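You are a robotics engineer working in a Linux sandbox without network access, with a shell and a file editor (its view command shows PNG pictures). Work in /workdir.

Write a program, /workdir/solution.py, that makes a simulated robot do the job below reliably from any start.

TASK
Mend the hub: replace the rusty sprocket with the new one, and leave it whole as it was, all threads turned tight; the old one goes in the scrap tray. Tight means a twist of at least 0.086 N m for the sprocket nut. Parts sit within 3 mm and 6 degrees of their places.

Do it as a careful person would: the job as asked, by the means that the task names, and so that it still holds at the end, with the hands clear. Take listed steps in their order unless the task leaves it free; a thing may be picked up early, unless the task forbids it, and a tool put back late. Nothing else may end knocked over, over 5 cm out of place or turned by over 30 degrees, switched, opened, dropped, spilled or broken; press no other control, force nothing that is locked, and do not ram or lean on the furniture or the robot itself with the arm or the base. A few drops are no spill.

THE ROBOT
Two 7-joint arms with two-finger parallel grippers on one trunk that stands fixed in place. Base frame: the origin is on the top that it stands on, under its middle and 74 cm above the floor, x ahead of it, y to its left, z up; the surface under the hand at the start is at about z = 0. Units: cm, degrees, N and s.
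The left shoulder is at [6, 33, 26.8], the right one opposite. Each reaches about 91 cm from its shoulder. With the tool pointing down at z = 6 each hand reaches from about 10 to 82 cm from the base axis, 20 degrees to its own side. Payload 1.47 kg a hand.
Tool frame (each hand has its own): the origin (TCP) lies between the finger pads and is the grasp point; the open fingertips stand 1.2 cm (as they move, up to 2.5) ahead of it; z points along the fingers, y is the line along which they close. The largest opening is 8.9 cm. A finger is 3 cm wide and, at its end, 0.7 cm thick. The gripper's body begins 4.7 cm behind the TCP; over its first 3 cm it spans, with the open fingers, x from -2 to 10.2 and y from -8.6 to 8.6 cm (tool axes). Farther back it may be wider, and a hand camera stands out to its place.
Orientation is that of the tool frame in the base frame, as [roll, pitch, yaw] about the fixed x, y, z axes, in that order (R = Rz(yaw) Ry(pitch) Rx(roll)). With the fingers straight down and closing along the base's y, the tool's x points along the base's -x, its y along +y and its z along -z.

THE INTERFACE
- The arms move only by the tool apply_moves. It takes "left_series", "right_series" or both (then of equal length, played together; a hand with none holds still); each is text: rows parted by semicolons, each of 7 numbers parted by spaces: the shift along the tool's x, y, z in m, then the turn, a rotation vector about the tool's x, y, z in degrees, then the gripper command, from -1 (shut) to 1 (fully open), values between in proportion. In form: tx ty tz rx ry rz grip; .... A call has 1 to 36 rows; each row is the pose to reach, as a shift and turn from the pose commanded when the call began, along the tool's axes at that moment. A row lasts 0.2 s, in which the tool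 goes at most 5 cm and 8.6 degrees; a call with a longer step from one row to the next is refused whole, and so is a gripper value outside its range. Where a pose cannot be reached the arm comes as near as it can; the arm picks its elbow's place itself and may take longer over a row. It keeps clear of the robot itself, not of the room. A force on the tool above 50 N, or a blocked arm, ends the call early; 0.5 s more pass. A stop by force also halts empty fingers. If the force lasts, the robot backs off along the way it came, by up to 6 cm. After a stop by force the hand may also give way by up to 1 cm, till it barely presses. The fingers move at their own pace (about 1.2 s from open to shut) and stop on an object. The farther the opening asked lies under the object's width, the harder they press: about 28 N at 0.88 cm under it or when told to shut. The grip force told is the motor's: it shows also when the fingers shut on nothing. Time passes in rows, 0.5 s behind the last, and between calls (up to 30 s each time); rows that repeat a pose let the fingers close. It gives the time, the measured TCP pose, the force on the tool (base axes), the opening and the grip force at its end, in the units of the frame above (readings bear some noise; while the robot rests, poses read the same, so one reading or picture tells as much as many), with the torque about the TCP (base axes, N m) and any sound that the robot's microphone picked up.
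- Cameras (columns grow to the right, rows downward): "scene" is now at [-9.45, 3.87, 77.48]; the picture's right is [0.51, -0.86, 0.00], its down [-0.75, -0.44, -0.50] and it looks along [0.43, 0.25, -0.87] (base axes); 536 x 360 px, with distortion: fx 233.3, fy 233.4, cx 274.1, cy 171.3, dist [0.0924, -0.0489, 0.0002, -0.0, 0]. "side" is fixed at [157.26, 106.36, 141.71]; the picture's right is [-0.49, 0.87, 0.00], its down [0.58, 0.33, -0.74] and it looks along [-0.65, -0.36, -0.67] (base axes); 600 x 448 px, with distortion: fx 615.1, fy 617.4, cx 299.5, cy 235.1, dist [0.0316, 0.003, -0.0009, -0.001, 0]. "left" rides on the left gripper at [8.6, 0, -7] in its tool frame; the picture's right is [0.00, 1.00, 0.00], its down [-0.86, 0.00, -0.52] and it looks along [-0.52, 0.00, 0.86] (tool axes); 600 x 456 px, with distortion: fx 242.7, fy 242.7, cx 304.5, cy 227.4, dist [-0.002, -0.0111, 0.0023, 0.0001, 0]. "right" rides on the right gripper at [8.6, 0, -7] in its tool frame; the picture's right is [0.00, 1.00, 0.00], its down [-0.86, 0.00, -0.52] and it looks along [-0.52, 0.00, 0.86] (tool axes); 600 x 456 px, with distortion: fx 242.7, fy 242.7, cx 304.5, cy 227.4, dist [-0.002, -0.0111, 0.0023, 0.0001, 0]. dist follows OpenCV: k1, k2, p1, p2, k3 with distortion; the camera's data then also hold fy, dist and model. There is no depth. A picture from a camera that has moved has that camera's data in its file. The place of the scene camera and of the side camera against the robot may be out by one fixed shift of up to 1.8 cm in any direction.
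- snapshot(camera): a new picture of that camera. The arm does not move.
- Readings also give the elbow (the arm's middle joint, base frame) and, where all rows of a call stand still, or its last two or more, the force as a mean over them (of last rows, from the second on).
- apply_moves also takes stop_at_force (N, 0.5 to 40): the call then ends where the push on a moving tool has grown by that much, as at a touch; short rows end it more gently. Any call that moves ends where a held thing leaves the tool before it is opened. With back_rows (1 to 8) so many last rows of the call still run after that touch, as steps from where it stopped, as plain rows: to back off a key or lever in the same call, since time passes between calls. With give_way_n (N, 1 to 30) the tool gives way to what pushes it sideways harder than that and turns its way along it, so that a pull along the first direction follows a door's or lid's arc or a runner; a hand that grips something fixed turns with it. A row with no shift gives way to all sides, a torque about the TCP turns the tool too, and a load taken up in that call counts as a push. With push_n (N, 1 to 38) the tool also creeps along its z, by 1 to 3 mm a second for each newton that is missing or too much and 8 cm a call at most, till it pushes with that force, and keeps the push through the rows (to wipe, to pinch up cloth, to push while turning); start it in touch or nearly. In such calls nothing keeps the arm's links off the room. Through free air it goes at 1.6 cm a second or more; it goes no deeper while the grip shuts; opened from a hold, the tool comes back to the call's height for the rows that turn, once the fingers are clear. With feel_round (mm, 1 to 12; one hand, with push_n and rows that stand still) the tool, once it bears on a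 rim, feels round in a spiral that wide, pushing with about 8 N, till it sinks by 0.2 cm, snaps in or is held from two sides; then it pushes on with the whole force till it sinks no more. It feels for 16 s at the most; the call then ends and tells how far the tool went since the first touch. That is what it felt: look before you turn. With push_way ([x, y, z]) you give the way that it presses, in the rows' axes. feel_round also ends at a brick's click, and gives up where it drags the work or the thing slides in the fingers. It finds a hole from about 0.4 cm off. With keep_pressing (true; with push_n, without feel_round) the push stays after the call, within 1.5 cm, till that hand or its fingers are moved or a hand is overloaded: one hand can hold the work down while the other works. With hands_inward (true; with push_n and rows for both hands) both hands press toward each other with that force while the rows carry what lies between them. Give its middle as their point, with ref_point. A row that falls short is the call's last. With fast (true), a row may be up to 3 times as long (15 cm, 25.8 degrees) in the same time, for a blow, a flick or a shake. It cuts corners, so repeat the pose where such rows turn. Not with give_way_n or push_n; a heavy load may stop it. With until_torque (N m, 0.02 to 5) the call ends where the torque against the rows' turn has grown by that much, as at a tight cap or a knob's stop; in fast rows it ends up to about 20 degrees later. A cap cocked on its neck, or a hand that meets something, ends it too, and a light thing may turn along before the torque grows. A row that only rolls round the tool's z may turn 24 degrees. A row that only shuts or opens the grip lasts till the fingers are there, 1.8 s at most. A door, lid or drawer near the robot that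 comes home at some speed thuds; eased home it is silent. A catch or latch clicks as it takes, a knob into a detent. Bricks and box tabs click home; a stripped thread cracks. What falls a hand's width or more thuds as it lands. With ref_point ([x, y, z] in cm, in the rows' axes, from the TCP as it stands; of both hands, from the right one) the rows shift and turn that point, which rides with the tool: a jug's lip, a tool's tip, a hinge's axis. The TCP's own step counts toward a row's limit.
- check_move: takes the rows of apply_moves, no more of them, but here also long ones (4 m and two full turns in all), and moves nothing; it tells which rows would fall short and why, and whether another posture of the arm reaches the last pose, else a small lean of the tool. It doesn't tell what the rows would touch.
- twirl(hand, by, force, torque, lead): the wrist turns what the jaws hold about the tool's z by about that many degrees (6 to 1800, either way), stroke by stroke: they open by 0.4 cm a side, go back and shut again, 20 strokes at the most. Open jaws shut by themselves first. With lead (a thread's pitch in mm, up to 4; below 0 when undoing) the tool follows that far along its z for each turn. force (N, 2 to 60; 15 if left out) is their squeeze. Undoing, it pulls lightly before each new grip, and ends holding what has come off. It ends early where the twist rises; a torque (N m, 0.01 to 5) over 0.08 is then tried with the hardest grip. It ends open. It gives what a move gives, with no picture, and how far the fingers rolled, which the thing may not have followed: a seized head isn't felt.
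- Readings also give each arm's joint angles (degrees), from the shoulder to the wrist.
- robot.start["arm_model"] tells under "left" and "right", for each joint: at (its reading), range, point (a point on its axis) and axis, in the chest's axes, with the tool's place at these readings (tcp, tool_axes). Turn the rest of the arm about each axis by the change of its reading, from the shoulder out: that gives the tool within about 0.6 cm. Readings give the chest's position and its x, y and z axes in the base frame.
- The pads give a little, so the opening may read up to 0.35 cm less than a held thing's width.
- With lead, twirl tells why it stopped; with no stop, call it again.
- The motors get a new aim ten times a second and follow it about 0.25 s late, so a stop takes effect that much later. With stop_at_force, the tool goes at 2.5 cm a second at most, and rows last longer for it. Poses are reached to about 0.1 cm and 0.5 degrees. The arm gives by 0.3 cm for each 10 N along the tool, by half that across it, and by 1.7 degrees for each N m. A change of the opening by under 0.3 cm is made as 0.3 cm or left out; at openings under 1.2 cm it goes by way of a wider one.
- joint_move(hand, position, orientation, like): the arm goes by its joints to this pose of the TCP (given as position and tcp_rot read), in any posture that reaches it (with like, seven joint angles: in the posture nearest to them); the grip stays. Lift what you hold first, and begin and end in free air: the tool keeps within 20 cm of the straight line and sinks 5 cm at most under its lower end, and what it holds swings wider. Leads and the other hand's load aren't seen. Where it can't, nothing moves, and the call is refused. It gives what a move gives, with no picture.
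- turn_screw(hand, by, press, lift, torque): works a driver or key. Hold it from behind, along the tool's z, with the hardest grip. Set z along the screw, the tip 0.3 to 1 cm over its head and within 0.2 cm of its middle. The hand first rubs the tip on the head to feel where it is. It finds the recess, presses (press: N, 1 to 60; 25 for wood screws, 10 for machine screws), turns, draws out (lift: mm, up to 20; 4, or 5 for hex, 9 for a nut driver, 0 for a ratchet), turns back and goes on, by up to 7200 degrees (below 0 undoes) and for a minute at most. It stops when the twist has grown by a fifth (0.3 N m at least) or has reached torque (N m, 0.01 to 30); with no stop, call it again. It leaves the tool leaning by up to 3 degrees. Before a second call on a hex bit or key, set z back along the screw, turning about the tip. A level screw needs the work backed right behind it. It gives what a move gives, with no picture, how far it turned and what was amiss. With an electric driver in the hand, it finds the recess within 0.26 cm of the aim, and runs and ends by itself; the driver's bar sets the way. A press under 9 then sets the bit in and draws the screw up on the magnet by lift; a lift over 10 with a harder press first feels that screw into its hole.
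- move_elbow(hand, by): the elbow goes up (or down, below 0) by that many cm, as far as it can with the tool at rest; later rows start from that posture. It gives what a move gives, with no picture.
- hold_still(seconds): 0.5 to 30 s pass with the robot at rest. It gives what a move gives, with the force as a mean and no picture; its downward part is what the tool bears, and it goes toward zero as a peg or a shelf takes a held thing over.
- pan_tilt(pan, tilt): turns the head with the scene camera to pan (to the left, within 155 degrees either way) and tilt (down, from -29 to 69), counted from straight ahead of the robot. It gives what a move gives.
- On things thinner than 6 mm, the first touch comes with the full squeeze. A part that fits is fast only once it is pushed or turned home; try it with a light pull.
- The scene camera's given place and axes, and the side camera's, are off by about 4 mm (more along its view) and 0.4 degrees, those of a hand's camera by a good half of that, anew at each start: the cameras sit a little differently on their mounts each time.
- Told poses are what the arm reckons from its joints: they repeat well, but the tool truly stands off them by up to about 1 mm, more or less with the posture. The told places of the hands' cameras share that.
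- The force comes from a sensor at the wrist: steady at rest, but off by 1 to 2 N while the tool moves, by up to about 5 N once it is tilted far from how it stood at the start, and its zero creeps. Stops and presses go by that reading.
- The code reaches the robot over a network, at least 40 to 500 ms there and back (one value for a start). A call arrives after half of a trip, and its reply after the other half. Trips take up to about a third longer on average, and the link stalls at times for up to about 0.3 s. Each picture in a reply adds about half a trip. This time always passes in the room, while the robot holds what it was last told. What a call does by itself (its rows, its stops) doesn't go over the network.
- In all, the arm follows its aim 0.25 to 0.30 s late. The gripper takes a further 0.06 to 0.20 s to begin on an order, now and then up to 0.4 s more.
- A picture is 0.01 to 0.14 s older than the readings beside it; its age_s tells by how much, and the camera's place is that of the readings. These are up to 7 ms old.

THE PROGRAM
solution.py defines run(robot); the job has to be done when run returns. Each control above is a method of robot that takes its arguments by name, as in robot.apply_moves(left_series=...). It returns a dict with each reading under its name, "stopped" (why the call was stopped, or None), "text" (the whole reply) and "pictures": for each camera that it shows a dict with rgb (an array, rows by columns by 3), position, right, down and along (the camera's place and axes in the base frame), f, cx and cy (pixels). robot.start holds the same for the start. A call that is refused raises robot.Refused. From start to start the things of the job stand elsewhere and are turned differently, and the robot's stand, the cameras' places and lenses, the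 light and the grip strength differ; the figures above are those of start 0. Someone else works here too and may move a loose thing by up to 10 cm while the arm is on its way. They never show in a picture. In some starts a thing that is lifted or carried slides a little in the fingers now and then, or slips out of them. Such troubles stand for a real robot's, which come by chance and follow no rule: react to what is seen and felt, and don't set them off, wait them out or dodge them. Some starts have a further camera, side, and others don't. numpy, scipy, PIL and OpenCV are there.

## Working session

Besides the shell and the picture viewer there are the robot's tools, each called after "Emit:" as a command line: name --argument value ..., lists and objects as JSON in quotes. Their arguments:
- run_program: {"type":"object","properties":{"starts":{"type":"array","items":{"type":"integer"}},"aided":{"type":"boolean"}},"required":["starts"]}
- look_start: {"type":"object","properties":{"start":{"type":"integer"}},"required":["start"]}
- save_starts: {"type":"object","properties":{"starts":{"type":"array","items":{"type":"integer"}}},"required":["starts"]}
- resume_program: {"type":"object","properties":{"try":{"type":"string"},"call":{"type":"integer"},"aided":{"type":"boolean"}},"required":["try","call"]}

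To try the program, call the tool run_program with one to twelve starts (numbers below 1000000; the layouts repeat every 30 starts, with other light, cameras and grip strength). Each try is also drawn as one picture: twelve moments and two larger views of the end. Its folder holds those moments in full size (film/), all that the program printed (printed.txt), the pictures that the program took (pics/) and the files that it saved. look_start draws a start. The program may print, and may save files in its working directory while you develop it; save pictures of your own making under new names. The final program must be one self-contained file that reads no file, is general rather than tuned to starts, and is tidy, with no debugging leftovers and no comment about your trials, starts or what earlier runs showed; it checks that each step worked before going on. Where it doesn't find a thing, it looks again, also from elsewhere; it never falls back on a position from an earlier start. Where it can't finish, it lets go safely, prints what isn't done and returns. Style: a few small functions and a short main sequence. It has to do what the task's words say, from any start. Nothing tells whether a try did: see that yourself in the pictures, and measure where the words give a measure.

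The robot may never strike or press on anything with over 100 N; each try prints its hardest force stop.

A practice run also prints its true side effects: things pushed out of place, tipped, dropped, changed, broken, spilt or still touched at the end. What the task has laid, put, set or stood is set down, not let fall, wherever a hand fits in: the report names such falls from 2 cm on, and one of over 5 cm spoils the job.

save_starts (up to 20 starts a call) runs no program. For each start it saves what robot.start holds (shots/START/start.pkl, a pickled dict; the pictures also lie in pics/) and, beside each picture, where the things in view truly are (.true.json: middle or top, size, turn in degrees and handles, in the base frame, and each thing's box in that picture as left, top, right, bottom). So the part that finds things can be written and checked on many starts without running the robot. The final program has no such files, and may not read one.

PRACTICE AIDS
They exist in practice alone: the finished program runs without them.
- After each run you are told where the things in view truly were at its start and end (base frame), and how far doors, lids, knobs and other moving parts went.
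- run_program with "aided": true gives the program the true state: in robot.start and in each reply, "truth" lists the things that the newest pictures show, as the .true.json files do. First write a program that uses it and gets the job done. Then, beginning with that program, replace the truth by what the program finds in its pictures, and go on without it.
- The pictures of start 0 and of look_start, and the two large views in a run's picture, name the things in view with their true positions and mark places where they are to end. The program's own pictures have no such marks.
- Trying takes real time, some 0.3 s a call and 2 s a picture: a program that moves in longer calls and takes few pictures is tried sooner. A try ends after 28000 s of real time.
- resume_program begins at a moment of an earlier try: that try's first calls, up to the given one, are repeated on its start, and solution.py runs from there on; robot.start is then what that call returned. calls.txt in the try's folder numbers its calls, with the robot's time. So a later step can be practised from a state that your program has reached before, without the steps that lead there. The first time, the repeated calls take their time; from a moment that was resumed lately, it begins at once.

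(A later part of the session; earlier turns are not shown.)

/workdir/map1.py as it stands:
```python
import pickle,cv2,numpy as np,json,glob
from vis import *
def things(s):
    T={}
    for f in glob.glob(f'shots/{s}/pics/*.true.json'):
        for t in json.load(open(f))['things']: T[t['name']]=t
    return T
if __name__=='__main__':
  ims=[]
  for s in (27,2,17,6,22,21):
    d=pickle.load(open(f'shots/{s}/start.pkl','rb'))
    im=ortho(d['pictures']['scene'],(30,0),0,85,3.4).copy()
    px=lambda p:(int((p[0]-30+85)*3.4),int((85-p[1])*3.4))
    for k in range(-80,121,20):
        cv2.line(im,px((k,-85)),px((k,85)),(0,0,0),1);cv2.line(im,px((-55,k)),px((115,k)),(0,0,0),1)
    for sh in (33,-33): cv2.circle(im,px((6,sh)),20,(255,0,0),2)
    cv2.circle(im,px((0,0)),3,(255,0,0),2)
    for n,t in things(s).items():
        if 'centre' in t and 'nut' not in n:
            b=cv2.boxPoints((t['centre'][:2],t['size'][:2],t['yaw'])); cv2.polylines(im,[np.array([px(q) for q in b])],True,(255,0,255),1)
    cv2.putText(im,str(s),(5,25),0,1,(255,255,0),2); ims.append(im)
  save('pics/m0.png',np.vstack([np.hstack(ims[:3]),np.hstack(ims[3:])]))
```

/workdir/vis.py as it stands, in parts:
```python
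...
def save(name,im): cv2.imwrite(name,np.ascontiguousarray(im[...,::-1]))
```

View /workdir/pics/m0.png

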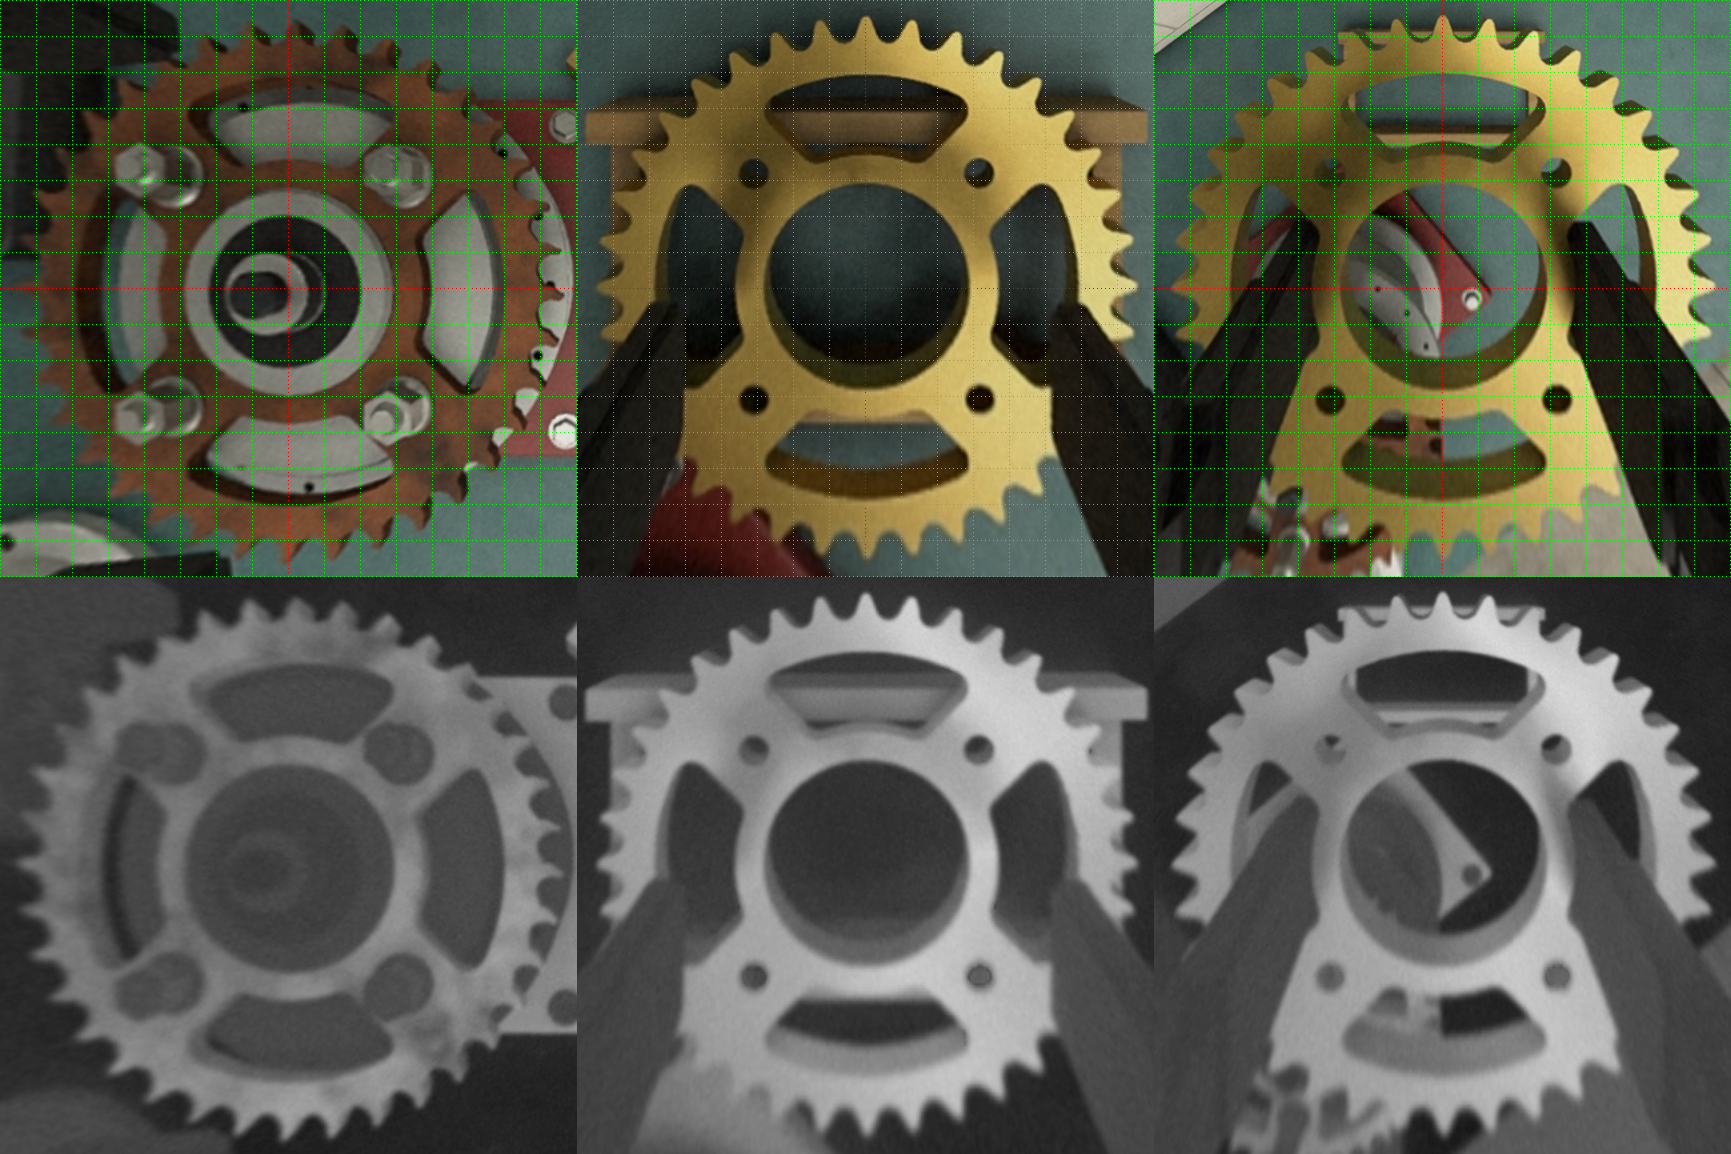

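```bash
cd /workdir; cat > p1.py <<'E'
import numpy as np, cv2
from scipy.spatial.transform import Rotation as Rot
from scipy.optimize import least_squares

def spin(yaw): return Rot.from_euler('z', yaw, degrees=True).as_matrix()
def turn(v): return Rot.from_rotvec(v, degrees=True).as_matrix()
def ring(angles): return np.stack([np.cos(np.radians(angles)), np.sin(np.radians(angles)), 0 * np.asarray(angles, float)], -1)
def yaw_of(R): return np.degrees(np.arctan2(R[1, 0], R[0, 0]))
def tilt_of(R): return np.degrees(np.arccos(min(1, abs(R[2, 2]))))

class View:
    def __init__(self, picture, error=np.zeros(6)):
        self.picture = picture
        self.rgb = picture['rgb'].astype(np.float32)
        self.warm = cv2.GaussianBlur(self.rgb[..., 0] - self.rgb[..., 2], (0, 0), 0.6)
        self.mount(error)
    def mount(self, error):
        axes = np.array([self.picture[k] for k in ('right', 'down', 'along')]).T
        self.place = self.picture['position'] + axes @ error[:3]
        self.axes = axes @ turn(error[3:])
    def project(self, points):
        p = self.picture
        d = (points - self.place) @ self.axes
        depth = np.maximum(d[..., 2], 1e-3)
        x, y = d[..., 0] / depth, d[..., 1] / depth
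        k1, k2, p1, p2, k3 = p['dist']
        r2 = np.minimum(x * x + y * y, 2.5)
        g = 1 + r2 * (k1 + r2 * (k2 + r2 * k3))
        return np.stack([p['cx'] + p['f'] * (x * g + 2 * p1 * x * y + p2 * (r2 + 2 * x * x)),
                         p['cy'] + p['fy'] * (y * g + p1 * (r2 + 2 * y * y) + 2 * p2 * x * y)], -1)

def sample(image, uv):
    uv = np.clip(uv, -9, 2000).astype(np.float32)
    return cv2.remap(image, uv[..., 0], uv[..., 1], cv2.INTER_LINEAR)

def rim(bore=2.85, inner=3.7, outer=5.95, spoke=1.31, hole=0.42):
    P, N, K = [], [], []
    def add(p, n, k): P.append(p); N.append(n); K.append(np.full(len(p), k))
    a = ring(np.arange(0, 360, 6)); add(bore * a, -a, 0)
    for q in range(0, 360, 90):
        a = ring(q + np.linspace(-16, 16, 9)); add(inner * a, a, 1)
        a = ring(q + np.linspace(-24, 24, 17)); add(outer * a, -a, 2)
        for s in (-1, 1):
            d, n = ring(q + 45 * s), ring(q - 45 * s)
            add(np.linspace(3.9, 5.1, 8)[:, None] * d + spoke * n, np.tile(n, (8, 1)), 3)
        if hole:
            a = ring(np.arange(0, 360, 30)); add(4.5 * ring(q + 45) + hole * a, -a, 4)
    return np.vstack(P), np.vstack(N), np.hstack(K)

def find_edges(view, place, axes, model, reach):
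    points, normals = place + model[0] @ axes.T, model[1] @ axes.T
    uv = view.project(points)
    along = view.project(points + 0.01 * np.cross(axes[:, 2], normals)) - uv
    n = along[:, ::-1] * [-1, 1]
    out = view.project(points + 0.01 * normals) - uv
    n *= (np.sign((n * out).sum(1)) / np.linalg.norm(n, axis=1))[:, None]
    steps = np.arange(-reach, reach + .01, 0.25)
    line = uv[:, None] + steps[:, None] * n[:, None]
    drop = sample(view.warm, line - .7 * n[:, None]) - sample(view.warm, line + .7 * n[:, None])
    best = np.argmax(drop * np.exp(-0.5 * (steps / reach) ** 2), 1)
    weight = np.maximum(drop - 0.7 * drop[np.arange(len(uv)), best][:, None], 0) * (abs(steps - steps[best][:, None]) < 1.6)
    shift = (weight @ steps) / (weight.sum(1) + 1e-9)
    good = (drop[np.arange(len(uv)), best] > 5) & (abs(steps[best]) < reach)
    return uv + shift[:, None] * n, n, good

def fit(views, place, axes, model, spread, error=None, reaches=(8, 5, 3, 2.5, 2.5)):
    """spread: prior for [shift, turn, camera shift, camera turn]"""
    spread = np.array(spread, float)
    def pose(x):
        if error is not None:
            for v in views: v.mount(x[6:])
        return place + x[:3], turn(x[3:6]) @ axes
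    def misses(x):
        p, R = pose(x)
        pts = p + model[0] @ R.T
        return np.hstack([((v.project(pts) - uv) * n).sum(1)[good] for v, (uv, n, good) in zip(views, seen)])
    x = np.zeros(len(spread))
    for reach in reaches:
        seen = [find_edges(v, *pose(x), model, reach) for v in views]
        scale = reach / 6
        def cost(x):
            m = misses(x)
            return np.hstack([np.sign(m) * scale * np.sqrt(np.log1p((m / scale) ** 2)), x / spread])
        x = least_squares(cost, x, x_scale=np.minimum(spread, 1), max_nfev=15, ftol=1e-4).x
    m = misses(x)
    cls = np.hstack([model[2][g] for _, _, g in seen])
    return (*pose(x), x[6:], np.sum(abs(m) < 0.6) / len(model[0]) / len(views), m, cls)
E
cat > t1.py <<'E'
import pickle,sys,time
from p1 import *
np.set_printoptions(precision=2,suppress=True,linewidth=200)
OLD,NEW=rim(hole=0),rim()
def cl(m,c): return np.array([np.median(m[c==k]) for k in np.unique(c)])
for s in (2,5,6,15,22,27):
    P=pickle.load(open(f'runs/010_start{s}/ex.pkl','rb'))
    t=P[2]['T']['rusty sprocket']; H=np.array([*t['centre'][:2],9.5])
    V=[View(p) for p in P if p.get('name')=='cal']
    t0=time.time()
    p,R,e,q,m,c=fit(V,H+[.1,.1,0],spin(t['yaw']+1),OLD,[1,1,.02,.1,.1,5,.3,.3,.3,.4,.4,.4],error=1)
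    print(s,'hub',p-H,'%.2f %.2f'%(yaw_of(R)-t['yaw'],tilt_of(R)),'cam',e,'q %.2f'%q,cl(m,c),'%.1fs'%(time.time()-t0))
    for pic in P[1:]:
        n=pic['name']
        if n in('cal','nut','high'):
            p2,R2,_,q,m,c=fit([View(pic,e)],p,R,OLD,[1,1,.02,.1,.1,5])
            if s in (2,22): print('   ',n,p2-p,'%.2f'%(yaw_of(R2)-yaw_of(R)),'q %.2f'%q,cl(m,c))
        else:
            t=pic['T']['new sprocket']; N=np.array([*t['centre'][:2],t['centre'][2]+.35])
            p2,R2,_,q,m,c=fit([View(pic,e)],N,spin(t['yaw']),NEW,[1,1,1,5,5,5])
            print('   ',n,p2-N,'%.2f tilt %.2f/%d'%(yaw_of(R2)-t['yaw'],tilt_of(R2),t['tilt']),'q %.2f'%q,cl(m,c), pic['R'].T@(p2-pic['tcp']) if n=='held' else '')
E
python t1.py
```

```text
2 hub [-0.04  0.01 -0.  ] -0.16 0.02 cam [-0.1   0.13  0.    0.22 -0.01  0.02] q 0.59 [ 0.89  0.33 -0.09 -0.21] 0.1s
    high [-0.04 -0.01  0.  ] 0.02 q 0.83 [ 0.45  0.07 -0.19 -0.13]
    cal [-0.01  0.01  0.  ] -0.03 q 0.56 [ 0.79  0.32 -0.13 -0.18]
    cal [0.02 0.01 0.  ] -0.04 q 0.61 [ 0.94  0.21 -0.03 -0.21]
    cal [ 0.   -0.02  0.  ] -0.00 q 0.65 [ 0.88  0.36  0.01 -0.12]
    cal [-0.   -0.   -0.01] 0.18 q 0.63 [ 0.94  0.3  -0.17 -0.2 ]
    nut [0.02 0.   0.  ] -0.06 q 0.37 [ 1.58 -0.08  0.06  0.08]
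    nut [0.01 0.02 0.  ] 0.01 q 0.53 [0.88 0.51 0.09 0.09]
    nut [ 0.04 -0.    0.04] 0.07 q 0.46 [1.22 0.46 0.44 0.16]
    nut [ 0.   -0.01  0.  ] 0.11 q 0.54 [0.95 0.35 0.03 0.08]
    new hi [-0.05  0.04 -0.09] 0.09 tilt 0.53/0 q 0.88 [ 0.22 -0.28 -0.18 -0.32 -0.65] 
    new lo [-0.12  0.05 -0.12] 0.06 tilt 0.13/0 q 0.74 [ 0.53  0.01 -0.06  0.02 -0.29] 
    held [-0.08  0.04  0.04] 0.14 tilt 0.22/0 q 0.61 [ 0.75  0.39  0.05  0.14 -0.21] [ 0.05 -0.03  1.05]
    held [-0.09  0.07  0.04] 0.12 tilt 0.18/0 q 0.68 [ 0.71  0.31  0.04  0.15 -0.23] [ 0.05 -0.06  1.04]
    held [-0.06 -0.01  0.07] 0.22 tilt 0.48/0 q 0.71 [ 0.81  0.22  0.07  0.19 -0.16] [ 0.1  -0.05  1.04]
    held [-0.01 -0.02  0.07] 0.23 tilt 0.47/0 q 0.71 [ 0.64  0.38  0.04  0.18 -0.2 ] [ 0.05 -0.04  1.04]
    held [-0.04 -0.02  0.06] 0.11 tilt 0.40/0 q 0.67 [ 0.7   0.33  0.06  0.13 -0.25] [ 0.04 -0.01  1.03]
5 hub [ 0.01 -0.02 -0.  ] -0.03 0.04 cam [ 0.1   0.31 -0.39  0.31  0.17  0.07] q 0.53 [ 1.    0.15 -0.15 -0.54] 0.1s
    new hi [-0.01 -0.08 -0.21] 0.72 tilt 0.89/0 q 0.73 [ 0.07 -0.39 -0.12 -0.54 -0.85] 
    new lo [-0.05 -0.01  0.02] 0.60 tilt 0.45/0 q 0.81 [ 0.35 -0.05 -0.16 -0.14 -0.58] 
    held [-0.06 -0.01  0.04] -0.33 tilt 0.62/0 q 0.57 [ 0.85  0.05  0.05  0.17 -0.33] [0.04 0.02 1.02]
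    held [-0.03  0.01  0.06] -0.49 tilt 0.59/0 q 0.72 [ 0.59  0.2   0.02  0.11 -0.37] [0.02 0.02 1.01]
    held [0.03 0.02 0.1 ] -0.22 tilt 0.89/0 q 0.58 [ 0.73  0.25  0.09  0.06 -0.23] [ 0.05 -0.01  0.99]
    held [-0.04  0.    0.11] -0.13 tilt 0.59/0 q 0.69 [ 0.62  0.21 -0.    0.12 -0.31] [0.04 0.04 1.01]
    held [-0.07 -0.    0.08] -0.08 tilt 0.74/0 q 0.74 [ 0.69  0.17 -0.03 -0.04 -0.46] [-0.05 -0.    1.04]
6 hub [ 0.01 -0.11 -0.  ] -0.13 0.07 cam [-0.15  0.26 -0.16  0.07  0.03  0.06] q 0.62 [ 0.85  0.25 -0.11 -0.1 ] 0.1s
    new hi [ 0.04  0.03 -0.15] 0.04 tilt 3.39/0 q 0.76 [ 0.13 -0.3  -0.13 -0.37 -0.7 ] 
    new lo [-0.04 -0.05 -0.06] -0.03 tilt 0.30/0 q 0.72 [ 0.63  0.14 -0.    0.04 -0.24] 
    held [ 0.01 -0.04 -0.02] -0.05 tilt 0.30/0 q 0.53 [ 0.88  0.28  0.2   0.17 -0.06] [-0.01  0.02  1.04]
    held [-0.06 -0.09 -0.01] 0.00 tilt 0.22/0 q 0.69 [ 0.94  0.29  0.1   0.21 -0.06] [-0.01  0.01  1.03]
    held [-0.05 -0.1   0.01] 0.09 tilt 0.33/0 q 0.66 [ 0.77  0.39  0.09  0.24 -0.07] [-0.02  0.01  1.03]
    held [ 0.03 -0.1   0.01] -0.02 tilt 0.44/0 q 0.66 [ 0.91  0.3   0.09  0.21 -0.09] [-0.04  0.02  1.04]
    held [-0.01 -0.11  0.01] -0.08 tilt 0.16/0 q 0.61 [ 0.78  0.21  0.03  0.11 -0.21] [-0.04  0.02  1.07]
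15 hub [ 0.08 -0.01 -0.  ] -0.12 0.04 cam [-0.06  0.12 -0.12  0.4   0.01  0.01] q 0.62 [ 0.93  0.29 -0.06 -0.25] 0.1s
    new hi [ 0.08 -0.12 -0.08] -0.33 tilt 0.78/0 q 0.86 [ 0.16 -0.26 -0.16 -0.34 -0.63] 
    new lo [-0.   -0.08 -0.03] -0.20 tilt 0.16/0 q 0.75 [ 0.49 -0.13 -0.08  0.01 -0.34] 
    held [-0.07 -0.04 -0.06] -0.23 tilt 0.24/0 q 0.76 [ 0.43  0.01 -0.08 -0.08 -0.49] [-0.    0.08  5.39]
22 hub [-0.02  0.05  0.  ] 0.40 0.03 cam [-0.01 -0.08  0.43  0.2  -0.09 -0.03] q 0.64 [ 0.7   0.31 -0.1  -0.08] 0.1s
    high [ 0.01  0.02 -0.  ] -0.02 q 0.99 [ 0.21  0.28 -0.21 -0.11]
    cal [ 0.    0.   -0.01] -0.03 q 0.75 [ 0.66  0.3  -0.1   0.02]
    cal [-0.01 -0.01  0.  ] 0.08 q 0.65 [ 0.76  0.27 -0.09 -0.06]
    cal [0.01 0.01 0.  ] 0.08 q 0.51 [ 0.74  0.24 -0.11 -0.22]
    cal [ 0.   -0.01 -0.  ] 0.08 q 0.61 [ 0.72  0.39 -0.07 -0.02]
    nut [0.01 0.01 0.  ] 0.05 q 0.51 [ 0.95  0.23 -0.08  0.05]
    nut [-0.03  0.01 -0.  ] -0.00 q 0.49 [ 0.94  0.31 -0.01 -0.14]
    nut [-0.07 -0.03 -0.  ] -0.00 q 0.44 [ 0.7   0.49 -0.04  0.07]
    nut [ 0.04 -0.04 -0.01] -0.02 q 0.36 [ 0.98  0.51 -0.12 -0.01]
    new hi [-0.06  0.14 -0.19] 0.70 tilt 1.12/0 q 0.84 [ 0.14 -0.16 -0.18 -0.21 -0.53] 
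    new lo [-0.02  0.11 -0.01] 0.72 tilt 0.37/0 q 0.79 [ 0.65  0.21  0.01  0.07 -0.22] 
    held [-0.01  0.09  0.04] 0.23 tilt 0.29/0 q 0.58 [ 0.92  0.24  0.12  0.2  -0.08] [ 0.14 -0.02  1.16]
    held [-0.01  0.13  0.04] 0.26 tilt 0.28/0 q 0.63 [ 0.9   0.34  0.09  0.23 -0.06] [0.15 0.   1.15]
    held [ 0.02 -0.01  0.03] 0.32 tilt 0.29/0 q 0.62 [0.85 0.28 0.15 0.19 0.06] [ 0.14 -0.01  1.18]
    held [-0.01  0.18 -0.04] 0.14 tilt 0.54/0 q 0.66 [ 0.88  0.38  0.1   0.26 -0.08] [ 0.16 -0.01  1.17]
    held [-0.08  0.15  0.02] 0.19 tilt 0.67/0 q 0.68 [ 0.81  0.34  0.07  0.17 -0.13] [ 0.14 -0.05  1.17]
27 hub [ 0.06  0.07 -0.  ] -0.37 0.08 cam [-0.06  0.21 -0.18  0.32  0.02  0.01] q 0.59 [ 0.92  0.21 -0.09 -0.33] 0.1s
    new hi [ 0.1   0.01 -0.12] 0.24 tilt 0.92/0 q 0.76 [ 0.09 -0.37 -0.17 -0.47 -0.7 ] 
    new lo [-0.04 -0.02  0.02] 0.19 tilt 0.57/0 q 0.75 [ 0.42 -0.11 -0.07 -0.02 -0.52] 
    held [-0.01  0.02  0.03] -0.73 tilt 0.52/0 q 0.64 [ 0.74  0.3   0.05  0.21 -0.14] [-0.06 -0.03  1.06]
    held [-0.06  0.02  0.1 ] -0.66 tilt 0.61/0 q 0.76 [ 0.71  0.3   0.03  0.2  -0.15] [-0.02  0.01  1.05]
    held [-0.01  0.08  0.06] 0.29 tilt 0.49/0 q 0.76 [ 0.68  0.26  0.04  0.1  -0.23] [-0.03  0.01  1.05]
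    held [ 0.02 -0.01  0.06] -0.63 tilt 0.43/0 q 0.76 [ 0.65  0.28  0.06  0.22 -0.16] [-0.03 -0.04  1.06]
    held [-0.01  0.01  0.06] -0.66 tilt 0.46/0 q 0.69 [ 0.63  0.28  0.02  0.11 -0.36] [-0.06 -0.01  1.06]
```

```bash
cd /workdir; cat > t2.py <<'E'
import pickle,sys,time
from p1 import *
np.set_printoptions(precision=3,suppress=True,linewidth=200)
d=np.array([2.8,3.68,5.95,1.31,0.42])
for it in range(3):
  OLD,NEW=rim(*d[:4],hole=0),rim(*d)
  rows={0:[],1:[]}
  for s in (2,5,6,15,22,27):
    P=pickle.load(open(f'runs/010_start{s}/ex.pkl','rb'))
    t=P[2]['T']['rusty sprocket']; H=np.array([*t['centre'][:2],9.5])
    V=[View(p) for p in P if p.get('name')=='cal']
    p,R,e,q,m,c=fit(V,H+[.1,.1,0],spin(t['yaw']+1),OLD,[1,1,.02,.1,.1,5,.3,.3,.3,.4,.4,.4],error=1)
    for pic in P[1:]:
        n=pic['name']; v=View(pic,e)
        if n in('cal','high'): p2,R2,_,q,m,c=fit([v],p,R,OLD,[1,1,.02,.1,.1,5]); k=0
        elif n=='nut': continue
        else:
            t=pic['T']['new sprocket']; N=np.array([*t['centre'][:2],t['centre'][2]+.35])
            p2,R2,_,q,m,c=fit([v],N,spin(t['yaw']),NEW,[1,1,.03,.3,.3,5]); k=1
        ppc=243/np.linalg.norm(p2-v.place)*.95
        for j in np.unique(c): rows[k].append([1]+[ppc*(j==i) for i in range(5)]+[np.median(m[c==j])])
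  for k in rows:
    A=np.array(rows[k]); x=np.linalg.lstsq(A[:,:6],A[:,6],rcond=None)[0]; print(k,x, 'dims',d+x[1:]*[-1,1,-1,1,-1])
  d=d+x[1:]*[-1,1,-1,1,-1]*0
  break
E
python t2.py
```

```text
0 [-0.012  0.104  0.003 -0.008 -0.016  0.   ] dims [2.696 3.683 5.958 1.294 0.42 ]
1 [-0.857  0.127  0.041  0.046  0.053  0.033] dims [2.673 3.721 5.904 1.363 0.387]
```

```bash
cd /workdir; sed -i 's/d=np.array(\[2.8,3.68,5.95,1.31,0.42\])/d=np.array([2.91,3.65,5.98,1.28,0.45])/; s/\[-1,1,-1,1,-1\])/[1,-1,1,-1,1])/' t2.py; python t2.py
cat > t3.py <<'E'
import pickle,sys,cv2,numpy as np
from vis import *
ims=[]
for f,i in (('runs/010_start2/ex.pkl',2),('runs/010_start2/ex.pkl',6),('runs/010_start2/ex.pkl',13),('runs/008_start0/ex.pkl',2)):
    p=pickle.load(open(f,'rb'))[i]; g=p.get('gap',1.2)
    im=cv2.resize(p['rgb'],None,fx=1.4,fy=1.4).copy()
    tip=1.2+np.sqrt(5.5**2-(g/2-.9)**2)-4.2
    for s in(-1,1):
        pts=[(x,s*(g/2+y),tip-z) for x in(-1.7,1.7) for y,z in((-.3,-.2),(1.1,-.2),(-.3,4.5),(2.6,4.5))]+[(x,s*y,-4.7) for x in (-1.7,1.7) for y in (2+g/4,5.5+g*.35)]
        uv=project(p,p['tcp']+np.array(pts)@p['R'].T)*1.4
        cv2.polylines(im,[cv2.convexHull(uv.astype(np.int32))],True,(255,0,0),1)
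    cv2.line(im,(0,int(408*1.4)),(900,int(408*1.4)),(255,0,0))
    ims.append(im)
save('pics/m0.png',np.vstack([np.hstack(ims[:2]),np.hstack(ims[2:])]))
E
python t3.py
```

```text
0 [-0.215  0.019 -0.013 -0.001 -0.026  0.   ] dims [2.929 3.663 5.979 1.306 0.45 ]
1 [-0.984  0.045  0.007  0.046  0.033  0.015] dims [2.955 3.643 6.026 1.247 0.465]
```

View /workdir/pics/m0.png

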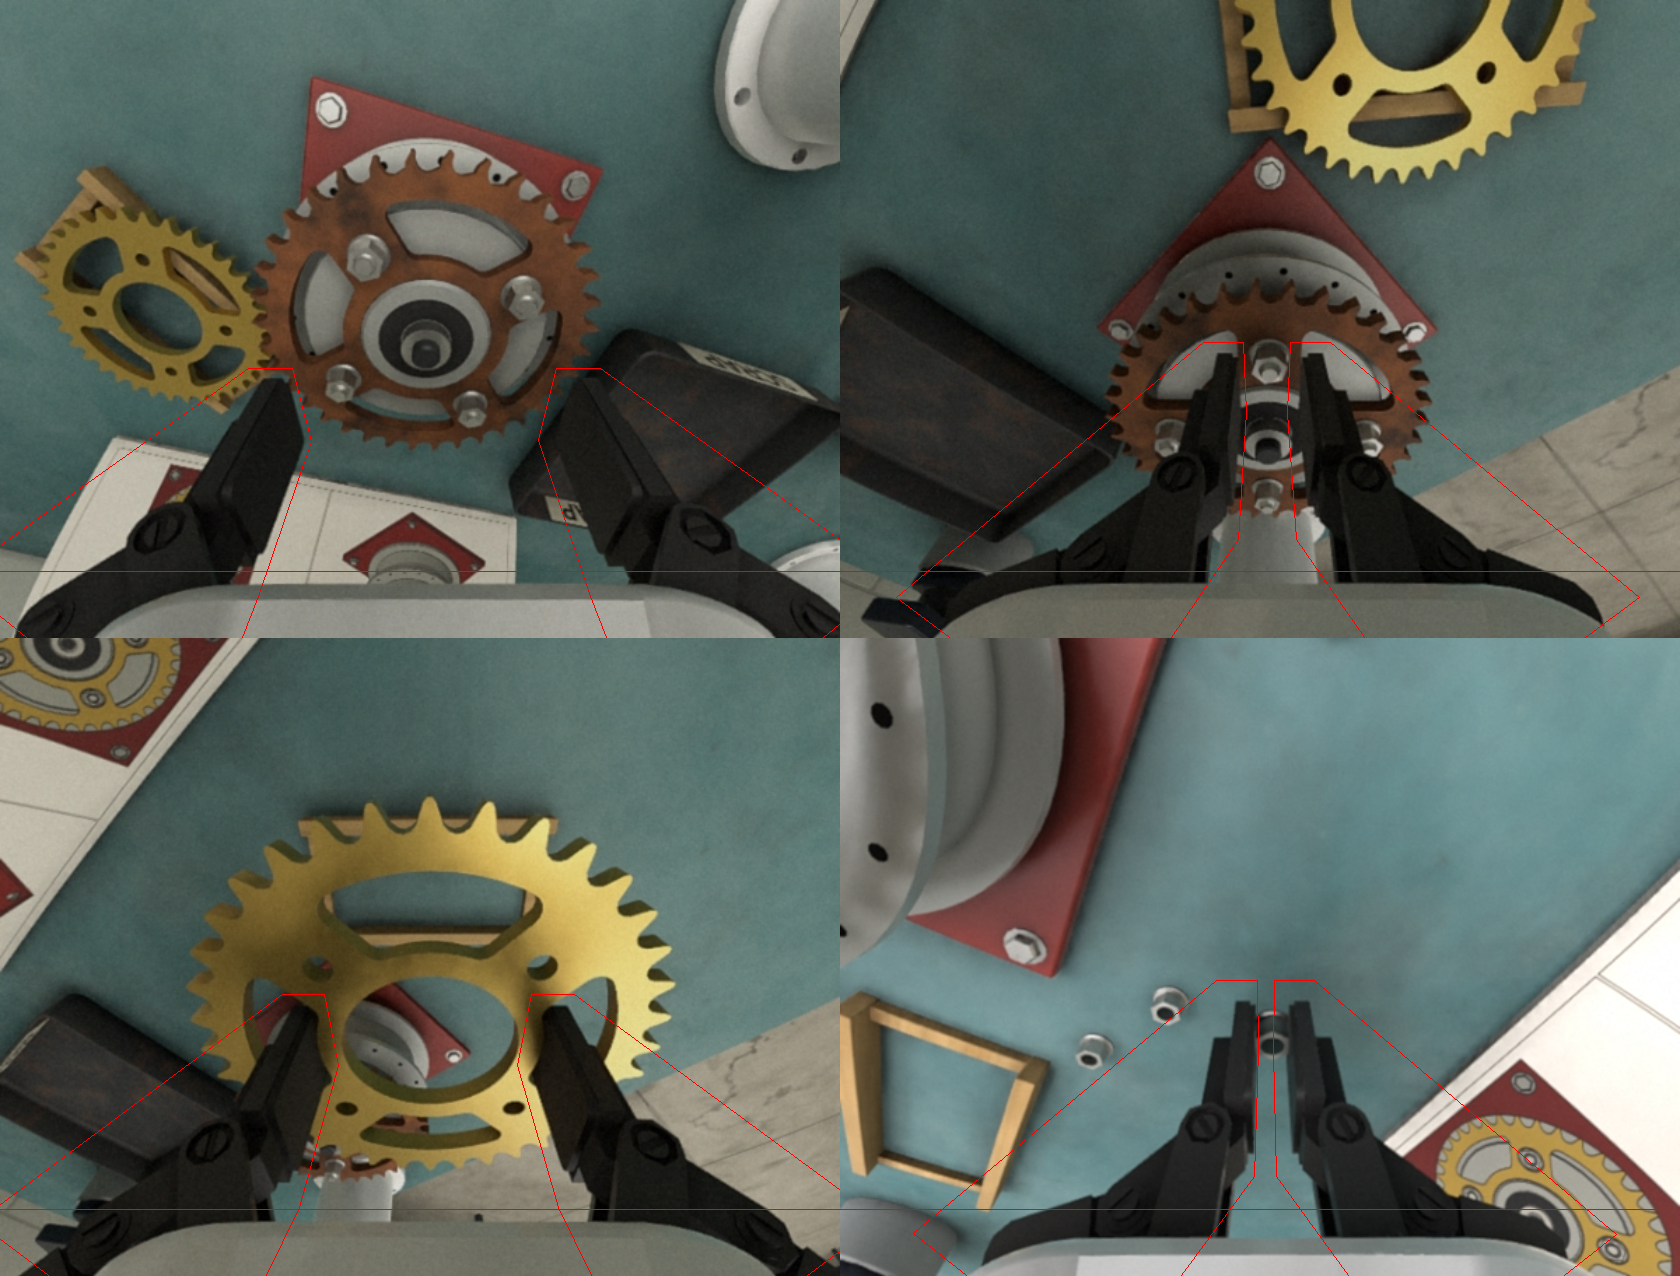

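```bash
cd /workdir; cat > see.py <<'E'
import cv2
import numpy as np
from scipy.optimize import least_squares
from scipy.spatial.transform import Rotation

UP = np.array([0.0, 0.0, 1.0])
PLATE, BORE, WINDOW_IN, WINDOW_OUT, SPOKE, STUD_CIRCLE, HOLE = 0.7, 2.93, 3.66, 5.99, 1.28, 4.5, 0.45
HUB_TOP, REST_TOP, TRAY_FLOOR, TRAY_RIM, TRAY_HALF = 9.5, 2.3, 0.4, 3.5, 10.5


def turn(vector):
    return Rotation.from_rotvec(vector, degrees=True).as_matrix()


def spin(yaw):
    return turn(yaw * UP)


def heading(angle):
    a = np.radians(angle)
    return np.stack([np.cos(a), np.sin(a), 0 * a], -1)


def bearing(vector):
    return np.degrees(np.arctan2(vector[1], vector[0]))


def tilt_of(axes):
    return np.degrees(np.arccos(min(1.0, abs(axes[2, 2]))))


def wrap(angle, period=360):
    return (angle + period / 2) % period - period / 2


def at(place, z):
    return np.array([place[0], place[1], z], float)


def apart(a, b):
    return np.hypot(a[0] - b[0], a[1] - b[1])


def tip_length(gap):
    """How far the fingertips stand ahead of the TCP."""
    return np.sqrt(5.5 ** 2 - (gap / 2 - 0.9) ** 2) - 3.0


def sample(image, uv):
    uv = np.clip(uv, -9, 2000).astype(np.float32)
    return cv2.remap(image, uv[..., 0], uv[..., 1], cv2.INTER_LINEAR)


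def lattice(half, scale):
    steps = np.arange(-round(half * scale), round(half * scale) + 1) / scale
    return np.stack([*np.meshgrid(steps, steps), np.zeros((len(steps),) * 2)], -1)


class View:
    """A picture, its camera, and the pixels that the hand does not cover."""

    def __init__(self, picture, mount_error=np.zeros(6)):
        self.picture = picture
        self.rgb = picture['rgb'].astype(np.float32)
        self.warm = cv2.GaussianBlur(self.rgb[..., 0] - self.rgb[..., 2], (0, 0), 0.6)
        self.clear = np.ones(self.warm.shape, np.float32)
        self.mount(mount_error)

    def mount(self, error):
        axes = np.array([self.picture[key] for key in ('right', 'down', 'along')]).T
        self.place = self.picture['position'] + axes @ error[:3]
        self.axes = axes @ turn(error[3:])

    def project(self, points):
        lens = self.picture
        k1, k2, p1, p2, k3 = lens['dist']
        local = (points - self.place) @ self.axes
        x, y = np.moveaxis(local[..., :2] / np.maximum(local[..., 2:], 1e-3), -1, 0)
        r2 = np.minimum(x * x + y * y, 2.5)
        gain = 1 + r2 * (k1 + r2 * (k2 + r2 * k3))
        return np.stack([lens['cx'] + lens['f'] * (x * gain + 2 * p1 * x * y + p2 * (r2 + 2 * x * x)),
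                         lens['cy'] + lens['fy'] * (y * gain + 2 * p2 * x * y + p1 * (r2 + 2 * y * y))], -1)

    def cover(self, points):
        cv2.fillConvexPoly(self.clear, cv2.convexHull(self.project(points).astype(np.int32)), 0)

    def cover_gripper(self, place, axes, gap):
        tip = tip_length(gap)
        finger = [(gap / 2 - 0.3, tip + 0.2), (gap / 2 + 1.1, tip + 0.2)]
        knuckle = [(gap / 2 - 0.3, tip - 4.3), (gap / 2 + 1.8, tip - 4.3)]
        root = [(1 + gap / 4, -4.7), (5.5 + 0.35 * gap, -4.7)]
        for side in (-1, 1):
            for part in (finger + knuckle, knuckle + root):
                self.cover(place + np.array([(x, side * y, z) for y, z in part for x in (-1.7, 1.7)]) @ axes.T)
        self.cover(place + np.array([(x, y, -4.5) for x in (-0.5, 2.2) for y in (-9, 9)]) @ axes.T)

    def plan(self, points):
        """The colours at these points, and which of them are in sight."""
        uv = self.project(points)
        return sample(self.rgb, uv), sample(self.clear, uv) > 0.99


def warmth(rgb):
    """Above zero for gold and rust, below it for the bench top."""
    return (rgb[..., 0] - rgb[..., 2]) / (rgb.sum(-1) + 20)


def match(image, seen, patterns, support, least_seen=0.5):
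    """Normalised correlation over the pixels in sight: the best value at each pixel, and its pattern."""
    def total(values, kernel):
        return cv2.filter2D(values.astype(np.float32), -1, kernel.astype(np.float32), borderType=cv2.BORDER_CONSTANT)

    image = image * seen
    count = total(seen, support) + 1e-3
    mean = total(image, support) / count
    spread = total(image ** 2, support) / count - mean ** 2
    scores = []
    for pattern in patterns:
        level = total(seen, pattern * support) / count
        power = total(seen, pattern ** 2 * support) / count - level ** 2
        shared = total(image, pattern * support) / count - level * mean
        scores.append(shared / np.sqrt(np.maximum(power, 0.02) * np.maximum(spread, 0.01)))
    return np.max(scores, 0) * (count > least_seen * support.sum()), np.argmax(scores, 0)


def sprocket_pattern(points):
    r = np.linalg.norm(points, axis=-1)
    from_spoke = abs(abs(points[..., 0]) - abs(points[..., 1])) / np.sqrt(2)
    window = np.minimum(np.minimum(r - WINDOW_IN, WINDOW_OUT - r), from_spoke - SPOKE)
    depth = np.minimum(np.minimum(r - BORE, (7.2 - r) / 2), -window)
    return np.clip(0.5 + 1.5 * depth, 0, 1)


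def spot_sprocket(view, rusty, near, half):
    """The likeliest sprocket of this kind with its top at the height of `near`: score, place, yaw."""
    points, local, yaws = near + lattice(half + 8, 3), lattice(8, 3), np.arange(0, 90, 6)
    rgb, seen = view.plan(points)
    redness = (rgb[..., 0] - rgb[..., 1]) / np.maximum(rgb[..., 0] - rgb[..., 2], 1)
    colour = np.clip((0.2 - abs(redness - 0.68)) * 10 + 1 if rusty else (0.45 - redness) * 10, 0, 1)
    metal = np.clip(warmth(rgb) * 6 - 0.3, 0, 1) * colour
    score, which = match(metal, seen, [sprocket_pattern(local @ spin(yaw)) for yaw in yaws],
                         np.linalg.norm(local, axis=-1) < 8, 0.6)
    best = np.unravel_index(np.argmax(score), score.shape)
    return score[best], points[best], yaws[which[best]]


def spot_tray(view, near, half):
    """The likeliest dark square of the tray's size: score, place, yaw."""
    points, local, yaws = at(near, 2.0) + lattice(half + 14, 2), lattice(18, 2), np.arange(0, 90, 5)
    rgb, seen = view.plan(points)
    bench = np.median(rgb[seen & (warmth(rgb) < -0.06)].sum(-1)) if (seen & (warmth(rgb) < -0.06)).any() else 300
    dark = np.clip((0.1 - abs(warmth(rgb) - 0.01)) * 25, 0, 1) * np.clip((1.0 - rgb.sum(-1) / bench) * 5, 0, 1)
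    squares = [np.clip(TRAY_HALF + 0.7 - abs(local @ spin(yaw)).max(-1), 0, 1) for yaw in yaws]
    score, which = match(dark, seen, squares, np.linalg.norm(local, axis=-1) < 17, 0.3)
    best = np.unravel_index(np.argmax(score), score.shape)
    return score[best], points[best], yaws[which[best]]
E
cat > t4.py <<'E'
import pickle,time
from see import *
from map1 import things
def views(d):
    V={}
    for c,p in d['pictures'].items():
        V[c]=View(p)
        if c in('left','right'): V[c].cover_gripper(np.array(d[c+'_position']),Rotation.from_euler('xyz',d[c+'_tcp_rot'],degrees=True).as_matrix(),d[c+'_finger_gap'])
    return V
if __name__=='__main__':
  for s in range(30):
    d=pickle.load(open(f'shots/{s}/start.pkl','rb')); T=things(s); V=views(d); o='%2d %4.0f'%(s,d['head pan, tilt'][0]); t0=time.time()
    for name,f in (('rusty sprocket',lambda v:spot_sprocket(v,True,np.array([35,0,9.5]),60)),('new sprocket',lambda v:spot_sprocket(v,False,np.array([35,0,2.3]),60)),('scrap tray',lambda v:spot_tray(v,np.array([35,0,0]),60))):
        o+=' |'
        for c in('scene','left','right','side'):
            if c not in V: o+='     '; continue
            sc,p,y=f(V[c]); e=apart(p,T[name]['centre']) if name in T else 99
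            o+=' %2.0f%s'%(sc*100,'+ ' if e<2 else '~ ' if e<5 else '  ')
    print(o,'%.1f'%(time.time()-t0))
E
python t4.py
```

```text
 0   31 | 59+  68+  66+  67~  | 78+  49   75+  69~  | 91+  92+  90+  95+  3.5
 1   28 | 53+  70+  68+       | 80+  79+  71+       | 77+  96+  92+       2.5
 2  -17 | 58+  32   67+  46+  | 64+  80+  79+  42~  | 89+  88~  68   79+  3.3
 3   20 | 59+  69+  33   67+  | 76+  46   30   68+  | 83+  82+  91+  84+  3.3
 4  -19 | 56+  69+  69+       | 52+  77+  85+       | 80+  74+  83+       2.4
 5    8 | 66+  32   27        | 80+  32   66+       | 72+  97+  92+       2.5
 6  -14 | 66+  67+  67+  73+  | 69+  26   32   63~  | 93+  85+  86+  80+  3.4
 7  -28 | 59+  69+  71+       | 71+  29   86+       | 90+  97+  78+       2.5
 8   25 | 57+  69+  69+  75+  | 81+  30   85+  69+  | 70   87+  87~  73   3.4
 9   33 | 63+  68+  31        | 79+  27   28        | 89+  91+  78~       2.5
10   38 | 52+  67+  65+  73~  | 77+  50   31   69~  | 76+  88+  84+  89~  3.5
11   27 | 67+  73+  70+  69+  | 77+  27   37   24+  | 72~  86+  81~  84+  3.6
12   -7 | 68+  68+  72+       | 59+  83+  77+       | 82   83   83        2.7
13   38 | 63+  66+  68+       | 80+  32   35        | 84   78+  73+       2.6
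14   16 | 64+  66+  70+       | 74+  45   77+       | 90+  91+  77+       2.6
15   60 | 49+  67+  35   67+  | 77+  30   30   62+  | 86   90+  87~  91+  3.4
16   22 | 63+  65+  76+       | 72+  29   36        | 81~  87+  88~       2.5
17   19 | 70+  34   40   67~  | 79+  27   26   68~  | 60   87+  91~  65+  3.3
18  -25 | 59+  29   65+       | 51+  29   84+       | 89+  80+  88+       2.5
19   28 | 53+  69+  65+  69+  | 84+  76+  27   74+  | 93   94   87   96   3.5
20  -23 | 57+  67+  69+  58+  | 73+  82+  85+  62+  | 87~  93+  88+  61~  3.7
21  -18 | 70+  68+  68+       | 63+  88+  80+       | 89+  92   88+       2.7
22    7 | 70+  69+  72+  66+  | 75+  76+  79+  66+  | 97+  95+  94+  86+  3.5
23   18 | 63+  68+  70+       | 73+  36   47+       | 78+  82+  76+       2.8
24  -14 | 69+  69+  65+  70+  | 63+  79+  26   66+  | 88+  80+  85+  83+  3.8
25   28 | 56+  68+  69+  64+  | 76+  79+  74+  35+  | 73   93+  85+  83~  3.5
26   37 | 60+  71+  67+  69~  | 77+  84+  48+  61~  | 90+  91+  90+  82+  3.6
27   33 | 53+  67+  66+       | 79+  25   28        | 57   92+  77~       2.6
28   43 | 58+  71+  72+  59~  | 80+  81+  31   26   | 71~  88+  85~  86~  3.6
29   30 | 68+  71+  42+       | 79+  75+  29        | 79   84   81        2.7
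```

```bash
cd /workdir; cat > t5.py <<'E'
import pickle,time,vis
from see import *
from map1 import things
from t4 import views
ims=[]
for s,c in ((12,'scene'),(12,'right'),(19,'left'),(29,'scene'),(21,'left'),(8,'scene'),(13,'scene'),(2,'right'),(17,'right')):
    d=pickle.load(open(f'shots/{s}/start.pkl','rb')); T=things(s); v=views(d)[c]
    sc,p,y=spot_tray(v,np.array([35,0,0]),60); t=T.get('scrap tray'); print(s,c,round(sc,2),p,y,t and (t['centre'],t['size'],t['yaw']))
    im=(v.rgb*(.6+.4*v.clear[...,None])).astype(np.uint8).copy()
    cv2.polylines(im,[v.project(p+heading(y+45+90*np.arange(4.))*14.8).astype(np.int32)],True,(255,0,0))
    ims.append(cv2.resize(im,(600,456)))
vis.save('pics/m0.png',np.vstack([np.hstack(ims[i:i+3]) for i in (0,3,6)]))
E
python t5.py
```

```text
12 scene 0.82 [ 61.5 -44.5   2. ] 45 None
12 right 0.83 [104.5 -68.    2. ] 45 None
19 left 0.94 [56.5 51.   2. ] 45 None
29 scene 0.79 [54.  47.5  2. ] 40 None
21 left 0.92 [106.5 -21.5   2. ] 40 ([59.3, -41.0, 1.8], [21.0, 21.0, 3.5], 141.0)
8 scene 0.7 [48.5 54.   2. ] 10 ([46.0, 59.7, 1.8], [21.0, 21.0, 3.5], -134.0)
13 scene 0.84 [-2.  -7.5  2. ] 85 ([57.5, 49.0, 1.8], [21.0, 21.0, 3.5], -159.0)
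2 right 0.68 [27.  -5.5  2. ] 30 ([21.1, -6.4, 1.8], [21.0, 21.0, 3.5], -48.0)
17 right 0.91 [34. 39.  2.] 70 ([32.3, 40.8, 1.8], [21.0, 21.0, 3.5], -110.0)
```

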